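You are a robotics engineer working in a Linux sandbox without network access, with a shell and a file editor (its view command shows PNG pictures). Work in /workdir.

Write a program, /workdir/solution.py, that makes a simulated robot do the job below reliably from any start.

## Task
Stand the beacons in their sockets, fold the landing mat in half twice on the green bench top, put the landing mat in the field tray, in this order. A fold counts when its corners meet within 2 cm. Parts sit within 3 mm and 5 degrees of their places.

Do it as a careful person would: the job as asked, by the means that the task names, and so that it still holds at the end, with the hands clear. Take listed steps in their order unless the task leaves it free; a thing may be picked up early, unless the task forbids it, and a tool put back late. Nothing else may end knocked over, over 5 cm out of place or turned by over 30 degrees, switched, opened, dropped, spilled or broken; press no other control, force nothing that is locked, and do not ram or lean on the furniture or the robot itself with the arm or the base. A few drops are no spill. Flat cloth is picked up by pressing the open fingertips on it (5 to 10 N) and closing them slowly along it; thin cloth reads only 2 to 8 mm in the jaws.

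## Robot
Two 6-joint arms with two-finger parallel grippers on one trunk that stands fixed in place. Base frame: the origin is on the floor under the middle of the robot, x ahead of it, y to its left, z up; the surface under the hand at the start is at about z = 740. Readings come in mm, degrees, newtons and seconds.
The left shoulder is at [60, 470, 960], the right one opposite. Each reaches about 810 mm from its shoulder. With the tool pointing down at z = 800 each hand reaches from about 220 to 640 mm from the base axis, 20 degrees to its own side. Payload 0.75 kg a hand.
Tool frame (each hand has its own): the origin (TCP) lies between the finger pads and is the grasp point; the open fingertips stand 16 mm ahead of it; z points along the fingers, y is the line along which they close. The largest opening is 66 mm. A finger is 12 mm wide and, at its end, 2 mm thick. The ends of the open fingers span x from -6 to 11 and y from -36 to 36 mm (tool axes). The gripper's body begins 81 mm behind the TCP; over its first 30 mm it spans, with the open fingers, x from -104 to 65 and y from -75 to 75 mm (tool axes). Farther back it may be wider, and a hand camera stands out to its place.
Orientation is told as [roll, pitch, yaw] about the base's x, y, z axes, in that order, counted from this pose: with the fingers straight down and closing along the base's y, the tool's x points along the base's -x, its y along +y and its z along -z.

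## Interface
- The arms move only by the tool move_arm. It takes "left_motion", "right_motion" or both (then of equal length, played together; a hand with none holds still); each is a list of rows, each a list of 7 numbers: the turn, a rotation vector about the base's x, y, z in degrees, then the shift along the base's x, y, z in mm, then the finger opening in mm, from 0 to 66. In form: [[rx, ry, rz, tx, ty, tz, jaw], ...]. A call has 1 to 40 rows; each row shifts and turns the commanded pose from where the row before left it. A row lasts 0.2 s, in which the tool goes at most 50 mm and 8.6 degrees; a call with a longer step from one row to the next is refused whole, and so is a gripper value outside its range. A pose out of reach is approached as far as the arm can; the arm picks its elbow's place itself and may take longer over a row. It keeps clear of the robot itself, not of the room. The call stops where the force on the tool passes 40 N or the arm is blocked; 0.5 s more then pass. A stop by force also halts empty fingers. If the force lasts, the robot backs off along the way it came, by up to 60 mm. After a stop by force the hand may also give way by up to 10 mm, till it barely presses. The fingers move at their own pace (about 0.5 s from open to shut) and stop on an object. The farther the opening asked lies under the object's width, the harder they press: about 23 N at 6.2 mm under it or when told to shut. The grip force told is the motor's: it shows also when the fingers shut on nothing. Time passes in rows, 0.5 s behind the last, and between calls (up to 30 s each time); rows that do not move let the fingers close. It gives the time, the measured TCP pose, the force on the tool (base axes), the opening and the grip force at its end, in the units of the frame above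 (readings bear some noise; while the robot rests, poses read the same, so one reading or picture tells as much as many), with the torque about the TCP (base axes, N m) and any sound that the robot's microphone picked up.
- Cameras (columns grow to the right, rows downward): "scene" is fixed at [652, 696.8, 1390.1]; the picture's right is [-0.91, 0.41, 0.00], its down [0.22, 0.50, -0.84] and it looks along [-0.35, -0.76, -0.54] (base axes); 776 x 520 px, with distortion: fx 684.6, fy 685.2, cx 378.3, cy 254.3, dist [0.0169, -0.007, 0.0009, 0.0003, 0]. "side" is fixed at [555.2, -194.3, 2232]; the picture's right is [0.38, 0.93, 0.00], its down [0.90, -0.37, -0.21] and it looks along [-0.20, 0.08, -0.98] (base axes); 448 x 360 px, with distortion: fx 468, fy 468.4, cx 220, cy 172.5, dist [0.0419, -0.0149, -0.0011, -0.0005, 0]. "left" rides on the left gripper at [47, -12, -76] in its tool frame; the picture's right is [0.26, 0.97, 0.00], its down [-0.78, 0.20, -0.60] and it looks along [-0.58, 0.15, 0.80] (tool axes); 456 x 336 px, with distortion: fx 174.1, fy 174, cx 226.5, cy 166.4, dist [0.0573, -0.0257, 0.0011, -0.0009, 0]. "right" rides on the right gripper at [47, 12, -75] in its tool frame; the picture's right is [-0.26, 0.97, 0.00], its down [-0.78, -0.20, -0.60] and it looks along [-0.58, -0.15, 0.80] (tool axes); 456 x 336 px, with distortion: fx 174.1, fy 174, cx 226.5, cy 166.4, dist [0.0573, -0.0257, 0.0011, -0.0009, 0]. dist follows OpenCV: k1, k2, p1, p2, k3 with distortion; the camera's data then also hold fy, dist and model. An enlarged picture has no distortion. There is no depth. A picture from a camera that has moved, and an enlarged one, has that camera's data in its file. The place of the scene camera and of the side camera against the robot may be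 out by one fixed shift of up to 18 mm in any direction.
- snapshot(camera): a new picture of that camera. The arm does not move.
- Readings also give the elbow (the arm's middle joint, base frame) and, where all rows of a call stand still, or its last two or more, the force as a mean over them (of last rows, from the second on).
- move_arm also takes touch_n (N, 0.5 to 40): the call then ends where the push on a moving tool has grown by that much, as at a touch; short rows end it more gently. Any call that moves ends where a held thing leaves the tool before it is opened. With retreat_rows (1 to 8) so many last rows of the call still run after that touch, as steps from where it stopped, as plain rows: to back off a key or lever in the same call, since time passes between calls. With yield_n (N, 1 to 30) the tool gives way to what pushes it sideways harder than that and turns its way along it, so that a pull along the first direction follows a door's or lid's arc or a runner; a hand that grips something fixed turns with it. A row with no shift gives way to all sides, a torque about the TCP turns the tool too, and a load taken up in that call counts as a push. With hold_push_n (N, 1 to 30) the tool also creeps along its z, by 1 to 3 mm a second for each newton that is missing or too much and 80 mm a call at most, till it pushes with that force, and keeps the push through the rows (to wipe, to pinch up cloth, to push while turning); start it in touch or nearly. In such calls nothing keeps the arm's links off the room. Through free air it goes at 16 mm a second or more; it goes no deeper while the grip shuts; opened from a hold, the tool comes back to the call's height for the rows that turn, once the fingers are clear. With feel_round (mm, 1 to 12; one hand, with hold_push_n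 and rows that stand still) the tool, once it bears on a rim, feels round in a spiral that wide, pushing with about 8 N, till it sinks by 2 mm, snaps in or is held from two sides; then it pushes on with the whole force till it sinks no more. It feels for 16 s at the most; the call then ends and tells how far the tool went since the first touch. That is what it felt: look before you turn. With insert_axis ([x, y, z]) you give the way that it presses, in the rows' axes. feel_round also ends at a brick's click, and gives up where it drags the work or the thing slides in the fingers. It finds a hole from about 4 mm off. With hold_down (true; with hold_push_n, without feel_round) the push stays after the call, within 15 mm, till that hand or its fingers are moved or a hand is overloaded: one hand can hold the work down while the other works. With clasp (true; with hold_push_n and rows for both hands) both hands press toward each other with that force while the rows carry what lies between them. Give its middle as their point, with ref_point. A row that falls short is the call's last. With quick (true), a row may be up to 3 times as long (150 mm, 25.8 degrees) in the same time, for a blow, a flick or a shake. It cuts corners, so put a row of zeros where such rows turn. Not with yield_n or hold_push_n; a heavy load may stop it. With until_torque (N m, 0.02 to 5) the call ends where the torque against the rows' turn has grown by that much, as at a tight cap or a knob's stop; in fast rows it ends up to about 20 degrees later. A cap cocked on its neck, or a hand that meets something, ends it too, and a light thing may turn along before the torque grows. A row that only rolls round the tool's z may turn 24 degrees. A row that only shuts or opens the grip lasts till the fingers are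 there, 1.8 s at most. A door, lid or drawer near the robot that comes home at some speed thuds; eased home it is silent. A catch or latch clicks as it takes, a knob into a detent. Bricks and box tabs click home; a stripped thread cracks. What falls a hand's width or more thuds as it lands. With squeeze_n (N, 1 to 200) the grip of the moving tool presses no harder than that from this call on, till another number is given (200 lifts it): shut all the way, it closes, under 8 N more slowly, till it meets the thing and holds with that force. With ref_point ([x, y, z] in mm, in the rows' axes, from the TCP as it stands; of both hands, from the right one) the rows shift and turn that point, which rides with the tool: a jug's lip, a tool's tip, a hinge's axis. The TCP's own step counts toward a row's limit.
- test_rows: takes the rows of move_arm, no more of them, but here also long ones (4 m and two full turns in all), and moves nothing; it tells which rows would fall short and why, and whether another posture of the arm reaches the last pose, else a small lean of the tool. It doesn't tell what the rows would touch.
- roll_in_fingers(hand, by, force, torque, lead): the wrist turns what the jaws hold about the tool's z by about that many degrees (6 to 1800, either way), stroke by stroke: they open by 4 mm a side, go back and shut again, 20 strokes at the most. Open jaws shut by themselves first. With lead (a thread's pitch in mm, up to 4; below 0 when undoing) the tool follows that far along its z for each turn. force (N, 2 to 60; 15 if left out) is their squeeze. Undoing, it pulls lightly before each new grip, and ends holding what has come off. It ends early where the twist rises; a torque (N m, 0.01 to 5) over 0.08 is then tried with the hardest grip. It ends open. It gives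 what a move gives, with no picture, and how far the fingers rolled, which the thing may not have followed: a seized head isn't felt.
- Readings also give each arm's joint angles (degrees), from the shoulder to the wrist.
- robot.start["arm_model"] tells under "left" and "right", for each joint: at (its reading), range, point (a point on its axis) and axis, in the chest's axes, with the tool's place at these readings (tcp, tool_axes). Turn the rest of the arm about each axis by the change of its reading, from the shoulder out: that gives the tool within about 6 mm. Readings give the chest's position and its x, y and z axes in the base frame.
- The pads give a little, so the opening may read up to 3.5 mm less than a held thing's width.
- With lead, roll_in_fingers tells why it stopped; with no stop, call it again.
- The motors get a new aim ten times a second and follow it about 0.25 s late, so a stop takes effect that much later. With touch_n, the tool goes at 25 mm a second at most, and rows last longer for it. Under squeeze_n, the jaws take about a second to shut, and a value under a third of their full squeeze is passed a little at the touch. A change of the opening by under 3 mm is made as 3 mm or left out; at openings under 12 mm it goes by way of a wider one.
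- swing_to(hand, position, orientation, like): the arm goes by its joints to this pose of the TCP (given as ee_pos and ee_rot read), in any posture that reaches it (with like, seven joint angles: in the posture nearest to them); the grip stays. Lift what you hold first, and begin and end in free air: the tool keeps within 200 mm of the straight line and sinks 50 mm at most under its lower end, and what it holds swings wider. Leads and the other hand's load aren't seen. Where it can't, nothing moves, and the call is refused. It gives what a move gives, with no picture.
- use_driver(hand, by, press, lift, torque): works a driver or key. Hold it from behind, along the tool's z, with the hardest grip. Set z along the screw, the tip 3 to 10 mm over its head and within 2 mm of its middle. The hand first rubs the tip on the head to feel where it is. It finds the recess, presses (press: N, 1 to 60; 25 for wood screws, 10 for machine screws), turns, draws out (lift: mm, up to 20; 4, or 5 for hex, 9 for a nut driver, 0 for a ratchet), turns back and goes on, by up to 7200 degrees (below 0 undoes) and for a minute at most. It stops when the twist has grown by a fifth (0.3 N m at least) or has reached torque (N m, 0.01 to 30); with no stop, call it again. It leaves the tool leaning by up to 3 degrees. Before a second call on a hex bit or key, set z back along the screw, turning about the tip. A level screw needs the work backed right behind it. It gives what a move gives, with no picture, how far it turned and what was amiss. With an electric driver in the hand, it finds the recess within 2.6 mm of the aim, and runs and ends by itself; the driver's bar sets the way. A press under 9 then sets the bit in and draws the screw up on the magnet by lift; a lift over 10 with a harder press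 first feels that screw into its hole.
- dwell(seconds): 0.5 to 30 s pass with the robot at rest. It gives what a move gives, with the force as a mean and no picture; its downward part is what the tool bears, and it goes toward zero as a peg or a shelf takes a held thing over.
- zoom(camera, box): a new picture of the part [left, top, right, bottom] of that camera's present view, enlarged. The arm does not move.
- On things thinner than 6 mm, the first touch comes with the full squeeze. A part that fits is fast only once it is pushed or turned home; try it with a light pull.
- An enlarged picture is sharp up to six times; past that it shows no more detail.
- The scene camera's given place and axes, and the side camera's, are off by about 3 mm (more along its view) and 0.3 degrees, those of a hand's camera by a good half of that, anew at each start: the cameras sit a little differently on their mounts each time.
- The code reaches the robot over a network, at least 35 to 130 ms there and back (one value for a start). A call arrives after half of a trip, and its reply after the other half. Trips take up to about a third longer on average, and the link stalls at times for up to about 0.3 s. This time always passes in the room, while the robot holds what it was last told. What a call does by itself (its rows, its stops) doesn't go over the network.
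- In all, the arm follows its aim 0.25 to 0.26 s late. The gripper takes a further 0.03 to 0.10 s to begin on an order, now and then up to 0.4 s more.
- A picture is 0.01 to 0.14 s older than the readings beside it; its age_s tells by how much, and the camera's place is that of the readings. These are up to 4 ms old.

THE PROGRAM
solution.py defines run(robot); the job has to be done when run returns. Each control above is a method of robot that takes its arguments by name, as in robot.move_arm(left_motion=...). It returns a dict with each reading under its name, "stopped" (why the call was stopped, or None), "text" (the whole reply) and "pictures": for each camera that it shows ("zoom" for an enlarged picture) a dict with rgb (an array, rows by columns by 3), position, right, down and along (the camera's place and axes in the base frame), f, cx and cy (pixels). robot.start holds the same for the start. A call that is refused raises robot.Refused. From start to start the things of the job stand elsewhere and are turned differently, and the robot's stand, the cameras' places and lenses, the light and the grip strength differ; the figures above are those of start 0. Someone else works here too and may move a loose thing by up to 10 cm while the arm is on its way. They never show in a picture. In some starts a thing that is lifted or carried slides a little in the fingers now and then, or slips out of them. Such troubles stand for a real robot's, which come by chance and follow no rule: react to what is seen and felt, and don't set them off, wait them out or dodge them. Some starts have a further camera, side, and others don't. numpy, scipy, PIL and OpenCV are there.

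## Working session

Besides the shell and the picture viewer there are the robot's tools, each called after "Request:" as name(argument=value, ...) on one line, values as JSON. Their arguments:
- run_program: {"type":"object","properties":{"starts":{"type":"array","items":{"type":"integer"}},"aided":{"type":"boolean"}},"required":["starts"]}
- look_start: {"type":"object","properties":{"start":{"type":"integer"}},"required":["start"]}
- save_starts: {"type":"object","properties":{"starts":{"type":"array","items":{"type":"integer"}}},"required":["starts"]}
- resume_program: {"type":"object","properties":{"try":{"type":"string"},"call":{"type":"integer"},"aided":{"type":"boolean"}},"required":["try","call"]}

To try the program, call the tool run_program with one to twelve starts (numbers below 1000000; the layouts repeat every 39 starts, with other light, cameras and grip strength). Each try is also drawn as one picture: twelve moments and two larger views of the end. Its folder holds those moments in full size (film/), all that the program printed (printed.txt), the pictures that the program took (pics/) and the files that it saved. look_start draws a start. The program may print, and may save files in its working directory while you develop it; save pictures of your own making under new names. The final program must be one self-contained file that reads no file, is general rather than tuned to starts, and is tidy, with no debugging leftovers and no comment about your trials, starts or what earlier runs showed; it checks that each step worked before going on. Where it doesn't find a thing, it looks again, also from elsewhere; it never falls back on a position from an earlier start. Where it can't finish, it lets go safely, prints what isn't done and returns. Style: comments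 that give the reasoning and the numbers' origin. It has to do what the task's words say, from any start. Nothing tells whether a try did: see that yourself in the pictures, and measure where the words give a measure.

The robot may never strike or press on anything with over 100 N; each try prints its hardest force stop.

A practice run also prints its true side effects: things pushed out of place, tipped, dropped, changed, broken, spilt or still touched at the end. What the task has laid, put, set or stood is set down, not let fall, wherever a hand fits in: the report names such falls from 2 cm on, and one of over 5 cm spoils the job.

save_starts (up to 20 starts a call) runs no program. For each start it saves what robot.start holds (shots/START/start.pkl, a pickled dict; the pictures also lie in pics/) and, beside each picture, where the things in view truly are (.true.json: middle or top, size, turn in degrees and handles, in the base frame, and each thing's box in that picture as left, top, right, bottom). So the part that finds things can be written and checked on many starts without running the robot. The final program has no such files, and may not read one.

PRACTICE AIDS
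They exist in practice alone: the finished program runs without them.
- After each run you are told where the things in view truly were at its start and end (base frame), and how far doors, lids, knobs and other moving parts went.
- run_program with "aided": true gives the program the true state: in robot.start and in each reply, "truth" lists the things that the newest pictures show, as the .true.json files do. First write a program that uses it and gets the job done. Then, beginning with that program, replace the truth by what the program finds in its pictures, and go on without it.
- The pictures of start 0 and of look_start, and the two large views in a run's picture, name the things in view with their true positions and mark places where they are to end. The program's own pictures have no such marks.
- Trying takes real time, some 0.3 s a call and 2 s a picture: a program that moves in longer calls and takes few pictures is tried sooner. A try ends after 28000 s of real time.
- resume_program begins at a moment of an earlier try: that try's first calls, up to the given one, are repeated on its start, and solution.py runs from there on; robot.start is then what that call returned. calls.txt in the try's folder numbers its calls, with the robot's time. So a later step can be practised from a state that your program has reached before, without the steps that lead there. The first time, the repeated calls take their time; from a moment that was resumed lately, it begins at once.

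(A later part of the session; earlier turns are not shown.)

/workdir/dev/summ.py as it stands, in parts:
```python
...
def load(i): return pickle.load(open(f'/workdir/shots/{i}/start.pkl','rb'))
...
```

```bash
cd /workdir && cat src/40_beacons.py dev/c1.py
```

```text
# ---------------------------------------------------------------- step 1: the beacons

GRIP_HEIGHT = 37.0     # TCP above the foot: the fingertips end 6 mm above a socket's rim
BEACON_JAWS = 58.0     # 11 mm to spare each side, yet clear of a neighbour 70 mm away
LOW_CARRY = TRAY_RIM + 14                   # a carried foot clears the tray and the mat's ridge ...
HIGH_CARRY = BENCH + BEACON_HEIGHT + 22     # ... or also the standing beacons
DOWN = [0.0, 0.0, -1.0]


def distance_to_leg(point, a, b):
    share = np.clip((point - a) @ (b - a) / max((b - a) @ (b - a), 1e-9), 0, 1)
    return norm(point - a - share * (b - a))


class Beacons:
    """Takes the beacons to their sockets with the right hand, which alone reaches the tray."""

    def __init__(self, rig, room):
        self.rig, self.room = rig, room
        self.grip = np.zeros(3)     # the held beacon's foot in tool axes
        self.lean = 0.0             # the hand's lean with that beacon upright
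        self.others = []

    def free_sockets(self):
        return [socket for socket in self.room.tray.sockets
                if all(norm((foot - socket)[:2]) > 8 for foot in self.room.beacons)]

    def loose(self):
        return [foot for foot in self.room.beacons
                if all(norm((foot - socket)[:2]) > 8 for socket in self.room.tray.sockets)]

    def run(self):
        rig, room = self.rig, self.room
        for _ in range(10):
            room.look_at_beacons()
            if not self.free_sockets():
                return
            if not self.loose():
                raise Trouble("a beacon was not found")
            try:
                self.take(min(self.loose(), key=lambda p: norm(p[:2] - room.tray.origin)))
                if self.lean > 20 or not self.seat():
                    self.set_aside()
            except Trouble as trouble:
                print("Trying again:", trouble)
                say("TROUBLE", trouble)  #DEV
            self.let_go()
            rig.park(["right"])
            room.look_at_tray()
        raise Trouble("the beacons would not go into their sockets")

    def grasp_for(self, foot):
        """The most upright grasp within reach whose fingers keep clear of the other things."""
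        def cost(heading, lean):
            pose = Pose(foot + GRIP_HEIGHT * UP, tool_axes(heading, lean))
            fingers = foot[:2] + np.outer([-42, -32, 32, 42], left_of(way(heading)))
            gap = min([norm(fingers - other[:2]).min() - BEACON_RADIUS for other in self.others] + [30.0])
            return (2 * abs(lean) + 0.1 * abs(heading) + 3 * (30 - gap) + 50 * self.room.tray.covers(fingers, 4).any()
                    + 50 * max(0, 20 - reach_to_spare("right", pose)) + 50 * max(0, 12 - stand_clearance(pose)))
        return min(itertools.product(range(-60, 91, 15), range(-30, 46, 5)), key=lambda c: cost(*c))

    def take(self, foot):
        """Come down in stages and look at each: the beacon may be moved while the hand is on its way."""
        rig, room = self.rig, self.room
        self.others = [other for other in room.beacons if other is not foot]
        heights, stage = (130.0, 50.0, 0.0), 0
        for _ in range(12):
            if stage == 0:
                heading, self.lean = self.grasp_for(foot)
                say('TAKE', rnd(foot), heading, self.lean)  #DEV
            goal = Pose(foot + (GRIP_HEIGHT + heights[stage]) * UP, tool_axes(heading, self.lean))
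            if rig.go({"right": goal}, step=(48.0, 25.0, 12.0)[stage], jaws={"right": BEACON_JAWS}):
                raise Trouble("the hand met something on its way to a beacon")
            if stage:
                rig.settle({"right": goal}, within=(3.0, 2.0)[stage - 1], degrees=1.0, tries=2)
            view, _ = rig.hand_view("right", room.marks)
            seen = min(find_domes(view), key=lambda p: norm(p - foot), default=foot)
            before, foot = foot, fit_dome(view, seen, 3.0)
            if foot is None or norm(foot - before) > 130 or any(norm(foot - other) < 25 for other in self.others):
                raise Trouble("the beacon is no longer where it stood")
            off = rig.pose("right").R.T @ (foot + GRIP_HEIGHT * UP - rig.pose("right").p)
            if norm(foot - before) > (25, 10, 10)[stage]:
                rig.go({"right": rig.pose("right").shifted(max(heights[1] - heights[stage], 0) * UP)})
                stage = 0
            elif stage < 2:
                stage += 1
            elif (np.abs(off) < [3, 4, 3]).all():
                break
        else:
            raise Trouble("the hand did not come to rest round the beacon")
        rig.play({"right": [(np.zeros(3), np.zeros(3), jaw) for jaw in (48, 42, 37, 25)]})
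        pose = rig.pose("right")
        self.grip = pose.R.T @ (foot - pose.p)
        self.check_hold()

    def check_hold(self):
        if abs(self.rig.opening("right") - 2 * DOME_RADIUS) > 5:
            raise Trouble("the beacon is not in the fingers")

    def held_foot(self):
        pose = self.rig.pose("right")
        return pose.p + pose.R @ self.grip

    def holding_at(self, foot):
        """The pose that has the held beacon upright with its foot there."""
        R = tool_axes(heading_of(self.room.tray.ahead), self.lean)
        return Pose(foot - R @ self.grip, R)

    def carry(self, *places):
        """Lift and carry over the places, as low as what stands on the way allows."""
        stops = [self.held_foot()[:2]] + [place[:2] for place in places]
        crowded = any(distance_to_leg(other[:2], a, b) < 65 for other in self.others for a, b in zip(stops, stops[1:]))
        z = HIGH_CARRY if crowded else LOW_CARRY
        for _ in range(3):      # the soft joints lag behind a lift
            if self.held_foot()[2] < z - 6:
                self.rig.go({"right": self.rig.pose("right").shifted((z - self.held_foot()[2]) * UP)}, step=20.0)
        self.check_hold()
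        self.rig.follow({"right": [self.holding_at(at_height(place, z)) for place in places]}, step=30.0)
        self.check_hold()

    def look_at_load(self):
        """Find the held beacon anew (it may slide in the fingers); also tell whether the sockets
        are where they were."""
        self.check_hold()
        marks = self.room.marks
        view, fit = self.rig.hand_view("right", marks, self.held_foot() + BEACON)
        foot = fit_dome(view, self.held_foot(), 3.0)
        if foot is not None:
            pose = self.rig.pose("right")
            self.grip = pose.R.T @ (foot - pose.p)
        say('  grip', rnd(self.grip, 1))  #DEV
        return fit is not None and fit.met[marks[:, 6] == YELLOW].sum() >= 15

    def seat(self):
        """Stand the held beacon in the farthest free socket; tells whether it went in."""
        rig, room = self.rig, self.room
        for _ in range(3):
            socket = self.free_sockets()[0]
            say('SEAT', rnd(socket, 1))  #DEV
            self.carry(socket[:2] + 75 * room.tray.ahead, socket)
            if self.look_at_load():
                break
            rig.park(["right"])
            room.look_at_tray()
            room.look_at_beacons()
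        else:
            return False
        over = lambda z: {"right": self.holding_at(at_height(socket, z))}
        if self.held_foot()[2] > SOCKET_TOP + 30:
            rig.go(over(SOCKET_TOP + 22), step=20.0)
        for attempt in range(3):
            rig.go(over(SOCKET_TOP + 8), step=10.0)
            for _ in range(4):      # the bore leaves 1 mm all round
                self.look_at_load()
                if norm((self.held_foot() - socket)[:2]) < 0.9:
                    break
                rig.settle(over(max(self.held_foot()[2], SOCKET_TOP + 4)), within=0.7, degrees=1.0)
            self.press_down(18)
            if attempt and self.held_foot()[2] > TRAY_FLOOR + 8:
                self.press_down(12, feel_round=3)
            self.look_at_load()
            if TRAY_FLOOR + 3 < self.held_foot()[2] < TRAY_FLOOR + 10:
                self.press_down(10)
            say('  SEATED?', rnd(self.held_foot() - socket, 1))  #DEV
            if self.held_foot()[2] < TRAY_FLOOR + 5:
                return True
        return False

    def press_down(self, rows, **options):
        self.rig.hold_still(["right"], rows, hold_push_n=7, insert_axis=DOWN, **options)

    def set_aside(self):
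        """Stand the held beacon on the bench near the tray, to take it again with a fresh, upright grip."""
        spot = self.room.free_spot(self.room.tray.middle + [0, 200])
        self.carry(spot)
        self.rig.go({"right": self.holding_at(spot + 10 * UP)}, step=12.0)
        self.press_down(14)

    def let_go(self):
        rig = self.rig
        rig.play({"right": [(np.zeros(3), np.zeros(3), jaw) for jaw in (42, BEACON_JAWS)]})
        rig.go({"right": rig.pose("right").shifted(80 * UP)}, step=25.0)
Z3 = np.zeros(3)
PUSH = dict(insert_axis=[0, 0, -1])
LAY = {0: [235, 317], 1: [301, 219], 2: [263, 219], 3: [249, 216], 4: [242, 228], 5: [283, 242], 6: [208, 274], 7: [300, 297], 8: [257, 231], 9: [269, 239], 10: [345, 335], 11: [281, 293], 12: [201, 255], 13: [211, 231], 14: [307, 235], 15: [272, 247], 16: [251, 296], 17: [324, 262], 18: [315, 384], 19: [282, 221], 20: [311, 267], 21: [257, 369], 22: [222, 349], 23: [212, 223], 24: [341, 282], 25: [266, 253], 26: [334, 302], 27: [250, 227], 28: [202, 240], 29: [334, 375], 30: [252, 274], 31: [259, 214], 32: [218, 221], 33: [268, 329], 34: [344, 340], 35: [261, 271], 36: [222, 293], 37: [350, 337], 38: [238, 198]}
def which(robot):
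    t = robot.start['truth']; t = t['things'] if isinstance(t, dict) else t
    c = np.array([m for m in t if m['name'] == 'landing mat'][0]['own_corners'])[0, :2]
    return min(LAY, key=lambda k: norm(c - LAY[k]))
def tell(*a): say(*a)
def true_mat(): return np.array(DEV['mat'])
class Hold(NamedTuple):
    point: np.ndarray
    inward: np.ndarray
    heading: float
def corner_near(view, guess):
    mat = Mat(Plan([view], guess.tip - 110, guess.tip + 110))
    if mat.outline is None: return guess
    near = norm(mat.outline - guess.tip) < 60
    if not near.any(): return guess
    c = mat.corner_at(int(np.where(near, -mat.outline @ guess.inward, -1e9).argmax()))
    save_plan('corner', mat.plan, [mat.outline, [c.tip + 40 * c.port, c.tip, c.tip + 40 * c.starboard]], [guess.tip])
    say('  corner', rnd(c.tip), 'was', rnd(guess.tip), 'angle', rnd(np.degrees(np.arccos(c.port @ c.starboard))))
    return c
def corner_hold(side, c, inset=15):
    k = 1 if side == 'left' else -1; hi = heading_of(c.inward)
    return Hold(c.tip + inset * way(hi - 45 * k), way(hi + 45 * k), hi - 45 * k)
def edge_near(view, hold):
    plan = Plan([view], hold.point - 110, hold.point + 110); mat = Mat(plan)
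    if mat.outline is None: return hold
    d = mat.outline - hold.point
    ok = (np.abs(d @ left_of(hold.inward)) < 14) & (np.abs(d @ hold.inward) < 25) & (plan.at(morph(plan.known, cv2.MORPH_ERODE, 3), mat.outline) > 0.5)
    save_plan('edge', plan, [mat.outline], [hold.point])
    if ok.sum() < 8: return hold
    off = np.median(d[ok] @ hold.inward); say('  edge off %.1f' % off)
    return hold._replace(point=hold.point + off * hold.inward)
def best_lean(side, point, heading, leans=range(-15, 46, 5), tilt=np.eye(3)):
    def cost(lean):
        pose = tips_at(point, tilt @ tool_axes(heading, lean))
        return abs(lean) + 20 * max(0, 18 - reach_to_spare(side, pose))
    return min(leans, key=cost)
def pinch_pose(side, hold, op, outside=5):
    point = at_height(hold.point + (op / 2 - outside) * hold.inward, BENCH + 1)
    return tips_at(point, tool_axes(hold.heading, best_lean(side, point, hold.heading)))
def pinch(rig, room, holds, refine, op=40, push=10, scoop=0.0, outside=5, hover=True):
    sides = list(holds)
    up = lambda h: {s: pinch_pose(s, holds[s], op, outside).shifted(h * UP) for s in sides}
    rig.go(up(85), step=48.0, jaws=dict.fromkeys(sides, op))
    for s in sides: holds[s] = refine(s, rig.hand_view(s, room.marks)[0])
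    rig.go(up(35)); rig.go(up(17))
    for s in sides: rig.hand_view(s, room.marks)
    rig.settle(up(12), within=2.5, degrees=0.4, tries=3)
    rig.hold_still(sides, 8, hold_push_n=push, hold_down=True, **PUSH)
    for s in sides: rig.hand_view(s)
    steps = list(np.linspace(op, 12, int(op / 9) + 1)[1:]) + [0]; d = -np.diff([op] + steps)
    rig.play({s: [(Z3, at_height(holds[s].inward * scoop * dd / 2, 0), o) for o, dd in zip(steps, d)] for s in sides}, hold_push_n=push, **PUSH)
    weak = [s for s in sides if rig.readings[s + '_finger_force'] < 12]
    if weak: rig.play({s: [(Z3, Z3, 3.5), (Z3, Z3, 0)] for s in weak})
    rig.go({s: rig.pose(s).shifted(35 * UP) for s in sides}, step=12.0)
    for s in sides: rig.hand_view(s)
    tell('PINCH', op, push, scoop, {s: rig.opening(s) for s in sides})
    return [s for s in sides if rig.opening(s) < 0.9]
def predrag(rig, room, side, c, far):
    hold = corner_hold(side, c); need = 12 - stand_clearance(pinch_pose(side, hold, 40))
    if need < 4: return False
    need = max(need, 262 - c.tip[0])
    point = at_height(hold.point + far * hold.inward + 25 * way(hold.heading), BENCH + 1); end = point + [need + 10, 0, 0]
    hd = heading_of(point - SHOULDER[side]); pose = tips_at(point, tool_axes(hd, best_lean(side, end, hd)))
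    rig.go({side: pose.shifted(100 * UP)}, step=48.0, jaws={side: 20}); rig.hand_view(side, room.marks)
    rig.go({side: pose.shifted(45 * UP)}); rig.go({side: pose.shifted(16 * UP)})
    rig.hold_still([side], 8, hold_push_n=4, **PUSH)
    rig.go({side: rig.pose(side).shifted(end - point)}, step=10.0, hold_push_n=4, **PUSH)
    rig.go({side: rig.pose(side).shifted(85 * UP)}, step=30.0)
    tell('PREDRAG', side, rnd(need), rnd(c.tip))
    return True
def shots(rig, names=None, low=(200, -200), high=(620, 340)):
    return [rig.fixed_view(n, np.vstack([box(low, high)])) for n in names or rig.fixed]
def near_corners(mat):
    cs = sorted(mat.corners(), key=lambda c: c.tip[0])[:2]; cs.sort(key=lambda c: -c.tip[1])
    return dict(zip(SIDES, cs))
```

```bash
cd /workdir && cat dev/e9.py dev/e11.py dev/m.py dev/summ.py; cat shots/0/*.true.json | head -80
```

```text
# lay variants: kind, step(mm/row), shake
V = {0: ('U', 25, 0), 1: ('U', 25, 0), 6: ('U', 48, 0), 12: ('U', 25, 1), 3: ('U', 48, 1), 7: ('U', 25, 0), 9: ('R', 48, 1), 15: ('R', 100, 0), 24: ('R', 10, 1), 27: ('U', 100, 0)}
def run(robot):
    kind, step, shake = V[which(robot)]; tell('V', kind, step, shake)
    rig = Rig(robot); room = Room(rig); room.survey()
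    Beacons(rig, room).run(); tell('BEACONS done')
    rig.park()
    if which(robot) == 0:
        for x in (245, 230, 215, 200):
            P = rig.pose('right'); G = tips_at([x, -100, 741], tool_axes(90)); w = turn_vector(G.R @ P.R.T)
            tell('TEST', x, robot.test_rows(right_motion=[[*w, *(G.p + [60, 0, 150] - P.p), 40], [0, 0, 0, -60, 0, -110, 40], [0, 0, 0, 0, 0, -20, 40], [0, 0, 0, 0, 0, -20, 40]])['text'][:300]); DEV['calls'] += 1
    corners = near_corners(room.look_at_mat())
    for s in SIDES:
        if predrag(rig, room, s, corners[s], 270 if s == 'left' else 130):
            rig.park(); corners = near_corners(room.look_at_mat())
    def refine(s, view):
        corners[s] = corner_near(view, corners[s]); return corner_hold(s, corners[s])
    todo = SIDES
    for attempt in range(3):
        todo = pinch(rig, room, {s: corner_hold(s, corners[s]) for s in todo}, refine, 36, 11, 0)
        room.cloth = room.cloth[:0]
        if not todo: break
    if todo: return
    say('rel', [rnd(true_mat()[i] - rig.tips(s)) for i, s in enumerate(SIDES)])
    yc, half, L = 0, 166, 340; K = dict(zip(SIDES, (1, -1)))
    def held(s, p, hd, tilt=0, along=np.array([0, 1.0])):
        def pose(lean, t): return tips_at(p, turn(-t * at_height(along, 0)) @ tool_axes(hd, lean))
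        return pose(*min(itertools.product(range(0, 41, 5), range(tilt, 56, 5) if p[2] > BENCH + 100 else [tilt]), key=lambda c: c[0] + abs(c[1] - tilt) + 20 * max(0, 20 - reach_to_spare(s, pose(*c)))))
    def both(x, h, half=half): return {s: held(s, np.array([x, yc + k * half, BENCH + h]), -90 * k) for s, k in K.items()}
    def path(pts, **kw): rig.follow({s: [both(*p)[s] for p in pts] for s in SIDES}, **kw)
    rig.go({s: rig.pose(s).shifted([30, 0, 130]) for s in SIDES}, step=30)
    path([(380, L + 50, half - 12)], step=35); path([(400, L + 50)])
    if shake:
        rig.hold_still(SIDES, 4); say('PRESHAKE'); shots(rig, ['side'])
        rig.play({s: [(Z3, np.array([d, 0, 0]), 0) for d in (60, 0, -120, 0, 120, 0, -120, 0, 90, 0, -30)] for s in SIDES}, quick=True); rig.hold_still(SIDES, 8)
    def lay(kind, step):
        q = dict(quick=True) if step > 50 else {}
        if kind == 'U':
            path([(600, L + 35)], step=25); rig.hold_still(SIDES, 5); say('HANG'); shots(rig, ['scene'])
            path([(560, L - 15), (400, L - 180), (315, 125)], step=step, **q)
        else:
            path([(240, L + 35)], step=25); rig.hold_still(SIDES, 5); say('HANG'); shots(rig, ['scene'])
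            if step < 20: path([(300, L - 5), (340, L - 30)], step=step); path([(500, 160), (550, 125)], step=25)
            else: path([(300, L + 5), (470, L - 170), (545, 125)], step=step, **q)
        mat = room.look_at_mat((150, -300), (800, 300)); tell('LAID', kind, rnd(true_mat()), 'tips', rnd([rig.tips(s) for s in SIDES]))
        return mat
    lay(kind, step)
    if kind == 'R':
        path([(420, 250), (400, L + 50)], step=30); lay('U', 25)
    t = true_mat(); low = {'left': t[3, :2], 'right': t[2, :2]}
    room.cloth = room.cloth[room.cloth[:, 0] > t[2:, 0].min() - 120]
    along = unit(low['left'] - low['right']); back = left_of(along); mid = (low['left'] + low['right']) / 2
    def over(d, h): return {s: held(s, at_height(mid + k * half * along + (d + 5) * back, BENCH + h), heading_of(-k * along), 0, along) for s, k in K.items()}
    def path2(f, pts, sides=SIDES, **kw): rig.follow({s: [f(*p)[s] for p in pts] for s in sides}, **kw)
    path2(over, [(200, 140), (115, 135), (40, 60)], step=25)
    for s in SIDES: rig.hand_view(s, room.marks)
    path2(over, [(10, 25)], step=15); rig.settle(over(0, 8), within=2.5, degrees=2)
    for s in SIDES: rig.hand_view(s)
    tips = np.array([rig.tips(s) for s in SIDES]); tell('BEFORE', rnd(true_mat()), 'tips', rnd(tips))
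    rig.set_jaws(dict.fromkeys(SIDES, 22))
    rig.go({s: rig.pose(s).shifted(80 * UP) for s in SIDES}, step=20)
    rig.park(); mat = room.look_at_mat((150, -300), (800, 300)); t = true_mat()
    tell('FOLD1', rnd(t), 'err', rnd(t[0] - t[3]), rnd(t[1] - t[2]), 'rel tips', rnd(t[:2] - tips))
    # turn the strip by pressing
    cs = sorted([c.tip for c in mat.corners()], key=lambda p: p[1]); r, l = np.mean(cs[:2], 0), np.mean(cs[2:], 0)
    m0, a0, m1, arm = (r + l) / 2, heading_of(l - r), np.array([420.0, 0.0]), 125
    def turned(f, h):
        m, a = m0 + f * (m1 - m0), a0 * (1 - f); pts = {s: at_height(m + k * (arm + 3 * min(1, 4 * f)) * way(a), BENCH + h) for s, k in K.items()}
        return {s: tips_at(pts[s], tool_axes(hd, lean)) for s, (hd, lean) in {'left': (-55 + 15 * f, 15 + 20 * f), 'right': (55 + 5 * f, 15 - 10 * f)}.items()}
    rig.go(turned(0, 100), step=48, jaws=dict.fromkeys(SIDES, 0))
    for s in SIDES: rig.hand_view(s, room.marks)
    rig.go(turned(0, 45)); rig.go(turned(0, 16)); rig.hold_still(SIDES, 9, hold_push_n=4, **PUSH)
    h = np.mean([rig.tips(s)[2] for s in SIDES]) - BENCH
    path2(turned, [(f, h) for f in np.linspace(0, 1, 9)[1:]], step=12, hold_push_n=4, **PUSH)
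    rig.go({s: rig.pose(s).shifted(80 * UP) for s in SIDES}, step=20)
    rig.park(); mat = room.look_at_mat((150, -300), (800, 300)); t = true_mat()
    tell('TURNED', rnd(t), 'err', rnd(t[0] - t[3]), rnd(t[1] - t[2]))
    # fold 2, two hands, from the near end to the far end
    cs = sorted([c.tip for c in mat.corners()], key=lambda p: p[0]); near, far = (dict(zip(SIDES, sorted(c, key=lambda p: -p[1]))) for c in (cs[:2], cs[2:]))
    along = unit(near['left'] - near['right']); inward = -left_of(along)
    holds = {s: Hold(near[s] - k * 16 * along, inward, heading_of(-k * along)) for s, k in K.items()}
    global best_lean
    best_lean = lambda *a: 25
    todo = SIDES
    for attempt in range(2):
        some = {s: holds[s] for s in todo}
        todo = pinch(rig, room, some, lambda s, view: edge_near(view, some[s]), 40, 11, 0)
        if not todo: break
    else: return
    say('rel2', rnd(true_mat()[1:3] - rig.tips('right')))
    half2 = norm(rig.tips('left') - rig.tips('right')) / 2; along = unit(far['left'] - far['right']); back = left_of(along); mid = (far['left'] + far['right']) / 2
    D = norm(mid - (rig.tips('left') + rig.tips('right'))[:2] / 2)
    def over2(d, h):
        out = {}
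        for s, k in K.items():
            p = at_height(mid + k * half2 * along + (d + 5) * back, BENCH + h)
            out[s] = min((tips_at(p, turn(-t * at_height(along, 0)) @ tool_axes(heading_of(-k * along), lean)) for lean in (25, 30, 35) for t in range(0, 26, 5)), key=lambda P: 20 * max(0, 15 - reach_to_spare(s, P)) + P.R[2, 2] * 100)
        return out
    room.cloth = room.cloth[room.cloth[:, 0] > mid[0] - 100]
    path2(over2, [(0.85 * D, 65), (0.6 * D, 135), (115, 135), (40, 65)], step=25); shots(rig, ['scene'])
    for s in SIDES: rig.hand_view(s, room.marks)
    path2(over2, [(10, 28)], step=15); rig.settle(over2(0, 12), within=2.5, degrees=2); shots(rig, ['scene'])
    tell('BEFORE2', rnd(true_mat()), 'tips', rnd([rig.tips(s) for s in SIDES]))
    rig.set_jaws(dict.fromkeys(SIDES, 24))
    rig.go({s: rig.pose(s).shifted(80 * UP) for s in SIDES}, step=20)
    rig.park(); shots(rig, None, (380, -130), (640, 130)); t = true_mat()
    tell('FOLD2', rnd(t), 'max', rnd(max(norm(p - q) for p in t for q in t)))
COMBOS = [(op, out, speed) for speed in 'AB' for op in (42, 50, 58) for out in (4, -5)]
STARTS = [1, 5, 7, 10, 11, 14, 17, 19, 20, 24, 26, 35]
def close_up(rig, name, p):
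    save(name, rig.fixed_view('scene', np.array([p - 40, p + 40])).rgb)
def pinch1(rig, room, s, hold, refine, op, outside, speed, tag, push=9):
    up = lambda h: {s: pinch_pose(s, hold, op, outside).shifted(h * UP)}
    rig.go({s: Pose(rig.pose(s).p + UP * max(0, 830 - rig.pose(s).p[2]), rig.pose(s).R)})
    rig.go(up(70), step=48.0, jaws={s: op})
    hold = refine(rig.hand_view(s, room.marks)[0])
    rig.go(up(30)); rig.go(up(17))
    rig.hand_view(s, room.marks)
    rig.settle(up(12), within=1.5, degrees=0.4, tries=3)
    rig.hold_still([s], 8, hold_push_n=push, hold_down=True, **PUSH)
    rig.hand_view(s); t0 = true_mat(); lev = np.degrees(np.arcsin(rig.pose(s).R[2, 1] * np.sign(rig.pose(s).R[:2, 1] @ hold.inward)))
    if speed == 'A': rig.play({s: [(Z3, Z3, o) for o in list(np.arange(op - 4, 11, -4.0)) + [0]]}, hold_push_n=push, squeeze_n=200, **PUSH)
    else: rig.play({s: [(Z3, Z3, 0), (Z3, Z3, 0)]}, hold_push_n=push, squeeze_n=20, **PUSH)
    g = rig.readings[s + '_finger_force']
    if g < 12: rig.play({s: [(Z3, Z3, 3.5), (Z3, Z3, 0)]})
    base = rig.pose(s); save(tag + '_a', rig.hand_view(s)[0].rgb); tips = rig.tips(s)
    rel = {i: rnd([-(true_mat()[i] - tips)[:2] @ hold.inward, -(true_mat()[i] - tips)[:2] @ way(hold.heading), true_mat()[i][2] - 740]) for i in range(4)}
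    rig.go({s: base.shifted(35 * UP)}, step=12.0)
    save(tag + '_b', rig.hand_view(s)[0].rgb)
    tell('P', tag, op, outside, speed, 'got', rig.opening(s), 'g', g, 'level %.1f' % lev)
    return hold, base, rel
def run(robot):
    k = STARTS.index(which(robot))
    rig = Rig(robot); room = Room(rig); room.survey()
    def rel(i, hold, tips): d = true_mat()[i] - tips; return rnd([-d[:2] @ hold.inward, -d[:2] @ way(hold.heading), true_mat()[i][2] - 740])
    for j, where in enumerate(('c0', 'c1', 'c3', 'mid', 'c0again')):
        op, outside, speed = COMBOS[(k + 5 * j) % 12]; s = 'right' if where == 'c1' else 'left'; i = {'c0': 0, 'c0again': 0, 'c1': 1, 'c3': 3}.get(where)
        mat = room.look_at_mat(); t = true_mat()[:, :2]; e = unit(t[3] - t[0])
        if i is not None:
            c = min(mat.corners(), key=lambda c: norm(c.tip - t[i]))
            def mk(c):
                if where != 'c3': return corner_hold(s, c, 12)
                hi = heading_of(c.inward); return Hold(c.tip + 12 * way(hi - 45), way(hi + 45), hi + 135)
            def refine(view): return mk(corner_near(view, c))
            hold = mk(c)
            if stand_clearance(pinch_pose(s, hold, op, outside)) < 0: continue
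        else:
            hold = Hold(t[0] + 170 * e, -left_of(e), heading_of(e)); first = hold
            def refine(view): return edge_near(view, first)
        hold, base, closed = pinch1(rig, room, s, hold, refine, op, outside, speed, where)
        inward = at_height(hold.inward, 0); got = rig.opening(s) > 0.9; inverse = (k // 2 + j) % 2
        if got: rig.go({s: base.shifted(50 * UP - 10 * inward)}, step=20.0); rig.settle({s: base.shifted(6 * UP - 18 * inward)}, within=2.5, degrees=0.7)
        if got and inverse: rig.hold_still([s], 6, hold_push_n=5, hold_down=True, **PUSH)
        tips = rig.tips(s); rig.hand_view(s)
        if i is not None: before = rel(i, hold, tips)
        if got and inverse: rig.play({s: [(Z3, Z3, o) for o in (14, 26, op - 6)]}, hold_push_n=5, squeeze_n=200, **PUSH)
        else: rig.set_jaws({s: 20}, squeeze_n=200)
        rig.go({s: rig.pose(s).shifted(70 * UP)}, step=20.0)
        close_up(rig, where + '_e', tips); t1 = true_mat()[:, :2]; n = {0: 3, 1: 2, 3: 2}.get(i)
        if i is not None: tell('R', where, op, outside, speed, got, 'inv' if inverse else 'plain', 'closed', closed[i], 'before', before, 'after', rel(i, hold, tips), 'len03', rnd(norm(t1[0] - t1[3])))
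        rig.park([s]); rig.park([s])
#!/usr/bin/env python3
"""m.py out.png ncols width files..."""
import sys, cv2, numpy as np, os
out,nc,w=sys.argv[1],int(sys.argv[2]),int(sys.argv[3]); fs=sys.argv[4:]
ims=[]
for f in fs:
    im=cv2.imread(f); h=int(im.shape[0]*w/im.shape[1]); im=cv2.resize(im,(w,h),interpolation=cv2.INTER_AREA if w<im.shape[1] else cv2.INTER_CUBIC)
    lab=os.path.basename(f)[:-4]
    if len(set(os.path.dirname(x) for x in fs))>1: lab=f.split('/')[-3 if '/pics/' in f or '/film/' in f else -2]+' '+lab
    cv2.putText(im,lab,(3,14),0,0.45,(0,255,255),1); ims.append(im)
H=max(i.shape[0] for i in ims)
ims=[np.pad(i,((0,H-i.shape[0]),(0,0),(0,0))) for i in ims]
while len(ims)%nc: ims.append(np.zeros_like(ims[0]))
cv2.imwrite(out,np.vstack([np.hstack(ims[r:r+nc]) for r in range(0,len(ims),nc)]))
import pickle, numpy as np, cv2, json, glob
def load(i): return pickle.load(open(f'/workdir/shots/{i}/start.pkl','rb'))
def truth(i):
    things=[]
    for f in glob.glob(f'/workdir/shots/{i}/pics/*.true.json'):
        for t in json.load(open(f))['things']:
            t.pop('box',None)
            if t not in things: things.append(t)
    return things
if __name__=='__main__':
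  for i in range(39):
    s=load(i); T=truth(i)
    m=[t for t in T if t['name']=='landing mat'][0]
    oc=np.array(m['own_corners'])
    d=oc[3]-oc[0]
    tr=[t for t in T if t['name']=='field tray' and 'centre' in t][0]
    b=[t for t in T if t['name']=='green bench top'][0]
    print(i,len(s['pictures']),'c0',oc[0].astype(int),'c1',oc[1].astype(int),'c2',oc[2].astype(int),'ang %.0f len %.0f'%(np.degrees(np.arctan2(d[1],d[0])),np.linalg.norm(d)),'tray',tr['centre'],tr['yaw'],'bench',b['top'],'B',[tuple(int(v) for v in t['centre'][:2]) for t in T if t['name']=='landing beacon'], set(t['name'] for t in T)-{'landing mat','field tray','green bench top','landing beacon'}, s['pictures']['scene']['position'].astype(int), int(s['pictures']['scene']['f']))cat: 'shots/0/*.true.json': No such file or directory
```

```bash
cd /workdir && cat shots/0/pics/*side*.true.json; ls runs | tail -20; python3 dev/summ.py | cut -c1-260
```

```text
{"time_s": 0.0, "things": [{"name": "landing beacon", "centre": [463.0, -194.0, 769.0], "size": [36.0, 36.0, 59.0], "yaw": 178.0, "tilt": 0, "foot_top_z": [740.0, 799.0], "box": [204, 241, 216, 253]}, {"name": "landing beacon", "centre": [345.0, -174.0, 769.0], "size": [36.0, 36.0, 59.0], "yaw": -137.0, "tilt": 0, "foot_top_z": [740.0, 799.0], "box": [196, 203, 207, 215]}, {"name": "landing beacon", "centre": [533.0, -145.0, 769.0], "size": [36.0, 36.0, 59.0], "yaw": -57.0, "tilt": 0, "foot_top_z": [740.0, 799.0], "box": [227, 256, 239, 268]}, {"name": "landing mat", "centre": [437.0, 200.0, 746.0], "corners": [[235.0, 317.0, 740.0], [302.0, -12.0, 751.0], [626.0, 161.0, 756.0], [589.0, 385.0, 740.0]], "top_z": 774.0, "own_corners": [[235.0, 317.0, 740.0], [302.0, -12.0, 751.0], [563.0, 222.0, 741.0], [589.0, 385.0, 740.0]], "lies_open": 0.82, "box":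 [249, 124, 394, 252]}, {"name": "green bench top", "top": [548.0, -120.0, 740.0], "size": [1280.0, 680.0], "yaw": -90.0}, {"name": "field tray", "top": [426.0, -445.0, 744.0], "size": [240.0, 240.0], "yaw": -90.0}, {"name": "field tray", "centre": [399.0, -445.0, 754.0], "size": [252.0, 306.0, 28.0], "yaw": -90.0, "tilt": 0, "foot_top_z": [740.0, 768.0], "box": [73, 199, 183, 323]}]}016_start17
016_start19
016_start20
016_start24
016_start26
016_start35
016_start5
016_start7
017_start1
017_start10
017_start11
017_start14
017_start17
017_start19
017_start20
017_start24
017_start26
017_start35
017_start5
017_start7
0 4 c0 [235 317 740] c1 [302 -12 751] c2 [563 222 741] ang 11 len 360 tray [399.0, -445.0, 754.0] -90.0 bench [548.0, -120.0, 740.0] B [(463, -194), (345, -174), (533, -145)] set() [ 652  696 1390] 684
1 4 c0 [301 219 740] c1 [ 343 -115  753] c2 [621  99 741] ang 6 len 360 tray [399.0, -445.0, 754.0] -90.0 bench [548.0, -120.0, 740.0] B [(468, -121), (392, -150), (476, -273)] set() [ 678  347 1723] 676
2 4 c0 [263 219 740] c1 [ 279 -117  753] c2 [573  75 741] ang 2 len 360 tray [399.0, -445.0, 754.0] -90.0 bench [548.0, -120.0, 740.0] B [(331, -243), (415, -256), (470, -159)] set() [ 371 1047 1628] 701
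3 4 c0 [249 216 740] c1 [ 343 -113  740] c2 [581 135 741] ang 14 len 360 tray [399.0, -445.0, 754.0] -90.0 bench [548.0, -120.0, 740.0] B [(329, -92), (402, -257), (287, -202)] set() [ 745  548 2016] 701
4 4 c0 [242 228 740] c1 [ 289 -107  751] c2 [562 111 741] ang 7 len 360 tray [399.0, -495.0, 754.0] -90.0 bench [548.0, -170.0, 740.0] B [(278, -213), (379, -223), (469, -201)] set() [ 711  387 1670] 637
5 4 c0 [283 242 740] c1 [300 -95 753] c2 [592  98 741] ang 2 len 359 tray [399.0, -495.0, 754.0] -90.0 bench [548.0, -170.0, 740.0] B [(367, -181), (456, -305), (582, -232)] set() [ 436 1022 2218] 701
6 4 c0 [208 274 740] c1 [273 -57 751] c2 [534 176 741] ang 10 len 360 tray [399.0, -445.0, 754.0] -90.0 bench [548.0, -120.0, 740.0] B [(551, -129), (634, -231), (537, -257)] set() [ 435  467 1736] 579
7 4 c0 [300 297 740] c1 [312 -40 753] c2 [608 149 741] ang 1 len 360 tray [399.0, -445.0, 754.0] -90.0 bench [548.0, -120.0, 740.0] B [(272, -239), (366, -99), (423, -178)] set() [-102 -492 1727] 614
8 4 c0 [257 231 740] c1 [ 283 -105  752] c2 [570  95 741] ang 4 len 360 tray [399.0, -445.0, 754.0] -90.0 bench [548.0, -120.0, 740.0] B [(452, -133), (564, -270), (298, -267)] set() [ 619  720 1398] 690
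9 4 c0 [269 239 740] c1 [394 -79 752] c2 [609 198 741] ang 20 len 360 tray [399.0, -445.0, 754.0] -90.0 bench [548.0, -120.0, 740.0] B [(294, -92), (513, -254), (426, -226)] set() [ 576  692 1454] 696
10 4 c0 [345 335 740] c1 [264   8 752] c2 [601 107 741] ang -15 len 360 tray [399.0, -445.0, 754.0] -90.0 bench [548.0, -120.0, 740.0] B [(255, -115), (442, -183), (318, -227)] set() [-415 -418 1508] 701
11 4 c0 [281 293 740] c1 [266 -44 751] c2 [574 120 741] ang -4 len 360 tray [399.0, -445.0, 754.0] -90.0 bench [548.0, -120.0, 740.0] B [(335, -239), (434, -226), (502, -154)] set() [ 524  735 1417] 646
12 4 c0 [201 255 740] c1 [204 -82 752] c2 [505  99 741] ang 0 len 360 tray [399.0, -495.0, 754.0] -90.0 bench [548.0, -170.0, 740.0] B [(507, -319), (622, -275), (505, -183)] set() [ 672  541 1575] 612
13 4 c0 [211 231 740] c1 [354 -75 753] c2 [552 215 741] ang 24 len 360 tray [399.0, -445.0, 754.0] -90.0 bench [548.0, -120.0, 740.0] B [(292, -180), (579, -245), (560, -151)] set() [-386 -420 1542] 577
14 4 c0 [307 235 740] c1 [ 281 -102  751] c2 [596  51 741] ang -5 len 359 tray [399.0, -495.0, 754.0] -90.0 bench [548.0, -170.0, 740.0] B [(407, -307), (339, -234), (316, -157)] set() [-155 -495 1720] 596
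15 4 c0 [272 247 740] c1 [286 -91 752] c2 [580  99 741] ang 1 len 360 tray [399.0, -445.0, 754.0] -90.0 bench [548.0, -120.0, 740.0] B [(416, -225), (383, -130), (615, -176)] set() [-456 -552 1917] 701
16 4 c0 [251 296 740] c1 [327 -33 752] c2 [581 209 741] ang 12 len 360 tray [399.0, -445.0, 754.0] -90.0 bench [548.0, -120.0, 740.0] B [(328, -244), (367, -95), (492, -114)] set() [ 511  465 1702] 595
17 4 c0 [324 262 740] c1 [314 -74 753] c2 [621  95 741] ang -3 len 359 tray [399.0, -445.0, 754.0] -90.0 bench [548.0, -120.0, 740.0] B [(424, -99), (465, -223), (271, -117)] set() [ 378  920 1781] 701
18 4 c0 [315 384 740] c1 [204  67 753] c2 [548 135 741] ang -20 len 359 tray [399.0, -445.0, 754.0] -90.0 bench [548.0, -120.0, 740.0] B [(400, -185), (471, -207), (638, -199)] set() [ 758  419 1664] 675
19 4 c0 [282 221 740] c1 [ 333 -113  753] c2 [604 109 741] ang 8 len 359 tray [399.0, -445.0, 754.0] -90.0 bench [548.0, -120.0, 740.0] B [(316, -177), (485, -252), (488, -166)] set() [-398 -585 1406] 577
20 4 c0 [311 267 740] c1 [294 -69 752] c2 [604  93 741] ang -4 len 360 tray [399.0, -495.0, 754.0] -90.0 bench [548.0, -170.0, 740.0] B [(581, -246), (480, -294), (421, -218)] set() [ 666  369 1701] 644
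21 4 c0 [257 369 740] c1 [239  32 753] c2 [551 193 741] ang -4 len 360 tray [399.0, -445.0, 754.0] -90.0 bench [548.0, -120.0, 740.0] B [(500, -187), (564, -182), (487, -261)] set() [ 220 1316 1922] 701
22 4 c0 [222 349 740] c1 [206  13 752] c2 [516 176 741] ang -4 len 360 tray [399.0, -445.0, 754.0] -90.0 bench [548.0, -120.0, 740.0] B [(488, -116), (397, -173), (292, -136)] set() [ 700  461 1630] 648
23 4 c0 [212 223 740] c1 [341 -88 752] c2 [551 192 741] ang 22 len 360 tray [399.0, -445.0, 754.0] -90.0 bench [548.0, -120.0, 740.0] B [(296, -259), (518, -220), (343, -118)] set() [-304 -581 1524] 588
24 4 c0 [341 282 740] c1 [258 -44 752] c2 [594  55 741] ang -15 len 359 tray [399.0, -445.0, 754.0] -90.0 bench [548.0, -120.0, 740.0] B [(364, -251), (421, -139), (504, -220)] set() [-359 -436 1563] 578
25 4 c0 [266 253 740] c1 [383 -62 752] c2 [604 210 741] ang 20 len 360 tray [399.0, -445.0, 754.0] -90.0 bench [548.0, -120.0, 740.0] B [(467, -274), (594, -262), (452, -113)] set() [ 477  522 1675] 548
26 4 c0 [334 302 740] c1 [265 -28 753] c2 [598  84 741] ang -13 len 360 tray [399.0, -445.0, 754.0] -90.0 bench [548.0, -120.0, 740.0] B [(483, -104), (377, -205), (603, -201)] set() [ 724  450 1637] 678
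27 4 c0 [250 227 740] c1 [ 347 -116  740] c2 [551 126 741] ang 12 len 360 tray [399.0, -445.0, 754.0] -90.0 bench [548.0, -120.0, 740.0] B [(543, -246), (465, -264), (375, -89)] set() [ 353  742 1442] 619
28 4 c0 [202 240 740] c1 [329 -72 752] c2 [542 207 741] ang 22 len 360 tray [399.0, -445.0, 754.0] -90.0 bench [548.0, -120.0, 740.0] B [(490, -182), (465, -249), (346, -250)] set() [-341 -571 1492] 582
29 4 c0 [334 375 740] c1 [253  49 753] c2 [589 150 741] ang -14 len 359 tray [399.0, -445.0, 754.0] -90.0 bench [548.0, -120.0, 740.0] B [(286, -241), (449, -238), (536, -140)] set() [ 765  301 1706] 654
30 4 c0 [252 274 740] c1 [296 -61 751] c2 [571 154 741] ang 7 len 359 tray [399.0, -445.0, 754.0] -90.0 bench [548.0, -120.0, 740.0] B [(309, -230), (488, -90), (624, -255)] {'pen pot', 'pencil', 'red spares box lid flap', 'pen', 'marker pen'} [-735 -633 1618]
31 4 c0 [259 214 740] c1 [394 -94 752] c2 [600 190 741] ang 23 len 360 tray [399.0, -445.0, 754.0] -90.0 bench [548.0, -120.0, 740.0] B [(471, -223), (469, -142), (273, -230)] set() [ 642  389 1719] 642
32 4 c0 [218 221 740] c1 [ 251 -115  753] c2 [534  91 741] ang 5 len 359 tray [399.0, -445.0, 754.0] -90.0 bench [548.0, -120.0, 740.0] B [(474, -119), (282, -214), (582, -216)] set() [ 744  642 1415] 701
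33 4 c0 [268 329 740] c1 [203  -2 751] c2 [533 114 741] ang -12 len 360 tray [399.0, -445.0, 754.0] -90.0 bench [548.0, -120.0, 740.0] B [(564, -150), (364, -136), (494, -253)] set() [ 699  662 1414] 659
34 4 c0 [344 340 740] c1 [253  15 753] c2 [592 105 741] ang -17 len 360 tray [399.0, -445.0, 754.0] -90.0 bench [548.0, -120.0, 740.0] B [(498, -162), (572, -155), (483, -245)] set() [ 685  686 1382] 650
35 4 c0 [261 271 740] c1 [242 -67 753] c2 [554  95 741] ang -4 len 360 tray [399.0, -445.0, 754.0] -90.0 bench [548.0, -120.0, 740.0] B [(477, -139), (385, -165), (539, -211)] set() [ 382  678 1523] 594
36 4 c0 [222 293 740] c1 [227 -44 751] c2 [525 139 741] ang 0 len 359 tray [399.0, -445.0, 754.0] -90.0 bench [548.0, -120.0, 740.0] B [(507, -257), (434, -238), (604, -230)] set() [-320 -433 1602] 580
37 4 c0 [350 337 740] c1 [217  27 752] c2 [565  72 741] ang -24 len 360 tray [399.0, -445.0, 754.0] -90.0 bench [548.0, -120.0, 740.0] B [(425, -264), (458, -138), (432, -76)] set() [ 733  477 1599] 649
38 4 c0 [238 198 740] c1 [ 202 -137  752] c2 [521   8 741] ang -7 len 360 tray [399.0, -545.0, 754.0] -90.0 bench [548.0, -220.0, 740.0] B [(330, -351), (505, -340), (472, -124)] {'pen pot', 'pencil', 'red spares box lid flap', 'pen', 'marker pen'} [ 499  722 
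```

View /workdir/start0/pics/000_scene.png

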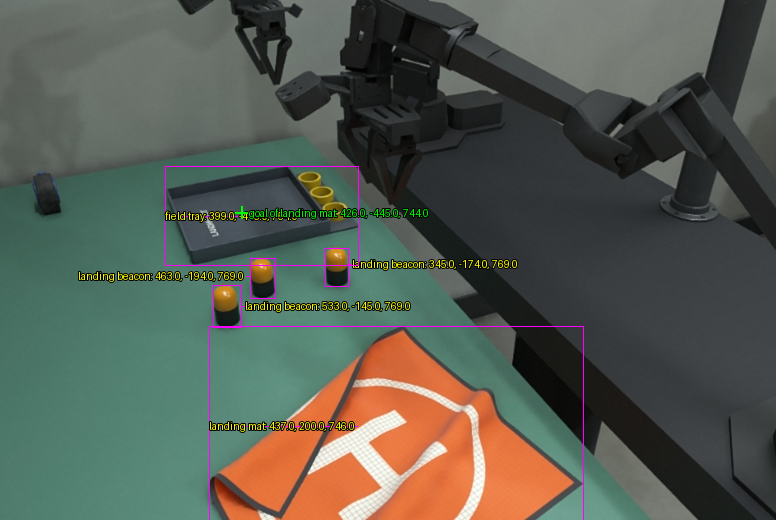

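View /workdir/start0/pics/000_side.png

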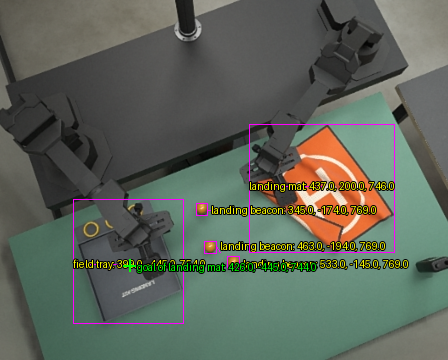

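```bash
cd /workdir && for d in runs/015_start*; do echo $d $(grep -m1 '^tray' $d/log.txt) $(grep -m1 '^mat' $d/log.txt | cut -c1-70) $(grep -m1 'TRUE mat' $d/log.txt | cut -c1-60); done; grep -h -E '^(V|LAID|BEFORE|FOLD1|HANG|rel)' runs/015_start15/log.txt runs/015_start9/log.txt runs/015_start24/log.txt | cut -c1-220; grep -A8 '^HANG' runs/015_start15/log.txt | cut -c1-220 | head -12; python3 -c "
import pickle
s=pickle.load(open('shots/0/start.pkl','rb'))
for k,v in s['arm_model']['left'].items(): print(k, v)"
```

```text
runs/015_start0 tray side [270.1, -443.2] -0.0 mat [[619, 164], [582, 390], [236, 321], [301, -6]] area 0.80 True TRUE mat [[235, 317, 740], [302, -12, 751], [563, 222, 741
runs/015_start1 tray side [270.0, -448.9] 0.2 mat [[675, 37], [648, 258], [300, 214], [342, -114]] area 0.79 True TRUE mat [[301, 219, 740], [343, -115, 753], [621, 99, 741
runs/015_start12 tray side [269.1, -491.0] -0.3 mat [[551, 36], [557, 267], [195, 269], [193, -74]] area 0.84 True TRUE mat [[201, 255, 740], [204, -82, 752], [505, 99, 741]
runs/015_start15 tray side [280.7, -453.2] 0.6 mat [[637, 16], [655, 241], [277, 245], [293, -99]] area 0.84 True TRUE mat [[272, 247, 740], [286, -91, 752], [580, 99, 741]
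runs/015_start24 tray side [272.7, -447.8] 0.2 mat [[622, -33], [708, 177], [346, 279], [257, -45]] area 0.81 True TRUE mat [[341, 282, 740], [258, -44, 752], [594, 55, 741]
runs/015_start27 tray side [275.1, -449.6] -0.0 mat [[657, 65], [591, 307], [247, 216], [346, -128]] area 0.89 True TRUE mat [[250, 227, 740], [347, -116, 740], [551, 126, 74
runs/015_start3 tray side [270.6, -452.2] 0.2 mat [[652, 70], [583, 303], [245, 214], [343, -120]] area 0.86 False TRUE mat [[249, 216, 740], [343, -113, 740], [581, 135, 74
runs/015_start6 tray side [263.2, -445.0] 0.0 mat [[590, 114], [554, 344], [203, 278], [265, -55]] area 0.82 True TRUE mat [[208, 274, 740], [273, -57, 751], [534, 176, 741
runs/015_start7 tray side [270.1, -446.8] -0.2 mat [[660, 80], [658, 304], [304, 298], [311, -38]] area 0.79 True TRUE mat [[300, 297, 740], [312, -40, 753], [608, 149, 741
runs/015_start9 tray side [279.9, -448.0] 0.1 mat [[687, 143], [591, 353], [279, 233], [400, -79]] area 0.78 False TRUE mat [[269, 239, 740], [394, -79, 752], [609, 198, 741
V R 100 0
rel [[-5, 23, 4], [-3, -13, 0]]
HANG
LAID R [[535, 195, 872], [532, -176, 864], [280, -168, 752], [280, 188, 742]] tips [[537, 175, 869], [534, -161, 865]]
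HANG
LAID U [[315, 191, 867], [314, -183, 858], [552, -158, 740], [558, 157, 755]] tips [[319, 171, 863], [317, -170, 858]]
BEFORE [[552, 184, 749], [542, -179, 747], [557, -162, 740], [560, 157, 740]] tips [[554, 165, 746], [546, -165, 748]]
FOLD1 [[567, 179, 747], [550, -175, 746], [558, -161, 740], [560, 157, 740]] err [7, 22, 7] [-8, -14, 6] rel tips [[13, 14, 1], [4, -10, -2]]
rel2 [[-20, 5, -11], [-2, -5, -6]]
BEFORE2 [[586, -21, 747], [575, -8, 754], [589, -18, 748], [567, -18, 740]] tips [[552, 84, 751], [591, -18, 751]]
V R 48 1
rel [[-19, 10, -12], [0, -10, 12]]
HANG
LAID R [[520, 160, 847], [528, -180, 881], [358, -115, 765], [344, 215, 740]] tips [[536, 169, 869], [534, -169, 870]]
HANG
LAID U [[294, 159, 835], [306, -181, 869], [526, -140, 740], [513, 194, 740]] tips [[314, 169, 856], [314, -171, 858]]
BEFORE [[482, 187, 741], [515, -150, 758], [496, -134, 740], [518, 198, 740]] tips [[507, 192, 748], [520, -139, 748]]
FOLD1 [[492, 184, 762], [537, -145, 741], [495, -134, 740], [518, 197, 740]] err [-26, -13, 22] [42, -11, 1] rel tips [[-15, -8, 14], [17, -6, -7]]
rel2 [[-14, -14, -4], [-29, 23, -19]]
BEFORE2 [[553, -8, 746], [569, -41, 744], [506, 1, 753], [559, -14, 740]] tips [[539, 76, 753], [578, -29, 753]]
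V R 10 1
rel [[4, 15, 4], [-8, -17, -2]]
HANG
LAID R [[548, 181, 868], [547, -182, 852], [396, -144, 765], [390, 129, 740]] tips [[547, 165, 862], [548, -165, 861]]
HANG
LAID U [[316, 187, 867], [315, -186, 857], [490, -172, 740], [486, 126, 777]] tips [[317, 172, 861], [317, -172, 864]]
BEFORE [[484, 157, 753], [482, -205, 743], [520, -195, 740], [490, 128, 745]] tips [[482, 142, 748], [483, -190, 748]]
FOLD1 [[496, 154, 740], [493, -194, 748], [522, -192, 740], [484, 132, 741]] err [12, 22, -1] [-29, -2, 8] rel tips [[14, 12, -8], [10, -4, 0]]
rel2 [[-49, 15, -9], [13, -18, -3]]
BEFORE2 [[591, -7, 740], [559, 56, 741], [594, -44, 748], [561, -15, 740]] tips [[533, 80, 752], [580, -26, 751]]
HANG
  TRUE mat [[234, 187, 1125], [231, -182, 1126], [274, -162, 822], [232, 170, 816]] top 1133.0 open 0.08
 155 t=160 l [537.3,174.9,884.9] [0.1,-1.3,-90.3] F[-14,6,-1] o1.6 g33 | r [534.1,-161.5,880.8] [0.1,-1.1,89.9] F[-15,-8,-1] o1.4 g33 quick  
  TRUE mat [[535, 195, 872], [532, -176, 864], [273, -153, 746], [278, 188, 742]] top 873.0 open 0.73
  TRUE mat [[535, 195, 872], [532, -176, 864], [280, -168, 752], [280, 188, 742]] top 873.0 open 0.74
mat [[605, -132], [667, 249], [281, 180], [281, -161]] area 0.96 False
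LAID R [[535, 195, 872], [532, -176, 864], [280, -168, 752], [280, 188, 742]] tips [[537, 175, 869], [534, -161, 865]]
 158 t=163 l [403.7,159.7,1138.0] [8.8,1.2,-89.8] F[-2,2,-6] o1.6 g33 | r [412.7,-173.0,1132.2] [-8.7,1.0,90.1] F[-2,0,-6] o1.4 g33   
 159 t=166 l [581.2,164.5,1131.5] [45.3,-0.2,-90.6] F[-7,5,-3] o1.6 g33 | r [578.4,-166.9,1140.6] [-45.9,-2.4,91.0] F[-6,-3,-2] o1.6 g33   
--
HANG
  TRUE mat [[590, 186, 1119], [586, -179, 1132], [611, -179, 834], [581, 155, 807]] top 1137.0 open 0.09
at [56.85, 43.67, 0.0, 31.57, 0.04, 105.6, 56.77]
range [[-175.0, 175.0], [-104.0, 70.0], [0.0, 0.0], [2.0, 178.0], [-175.0, 175.0], [-105.0, 126.0], [-175.0, 175.0]]
point [[60.0, 470.0, -48.1], [60.0, 470.0, 0.0], [60.0, 470.0, 0.0], [196.8, 260.5, 175.9], [302.6, 98.6, 226.9], [355.4, 17.6, 252.3], [354.5, 18.9, 147.6]]
axis [[0.0, 0.0, -1.0], [0.8373, 0.5468, 0.0], [0.0, 0.0, 0.0], [0.8373, 0.5468, 0.0], [-0.5288, 0.8096, -0.2548], [0.8374, 0.5467, -0.0007], [0.0086, -0.0119, 0.9999]]
slides [False, False, False, False, False, False, False]
tcp [353.8, 20.0, 52.6]
tool_axes [[-1.0, 0.0008, 0.0078], [0.0009, 0.9999, 0.0119], [-0.0078, 0.0119, -0.9999]]
```

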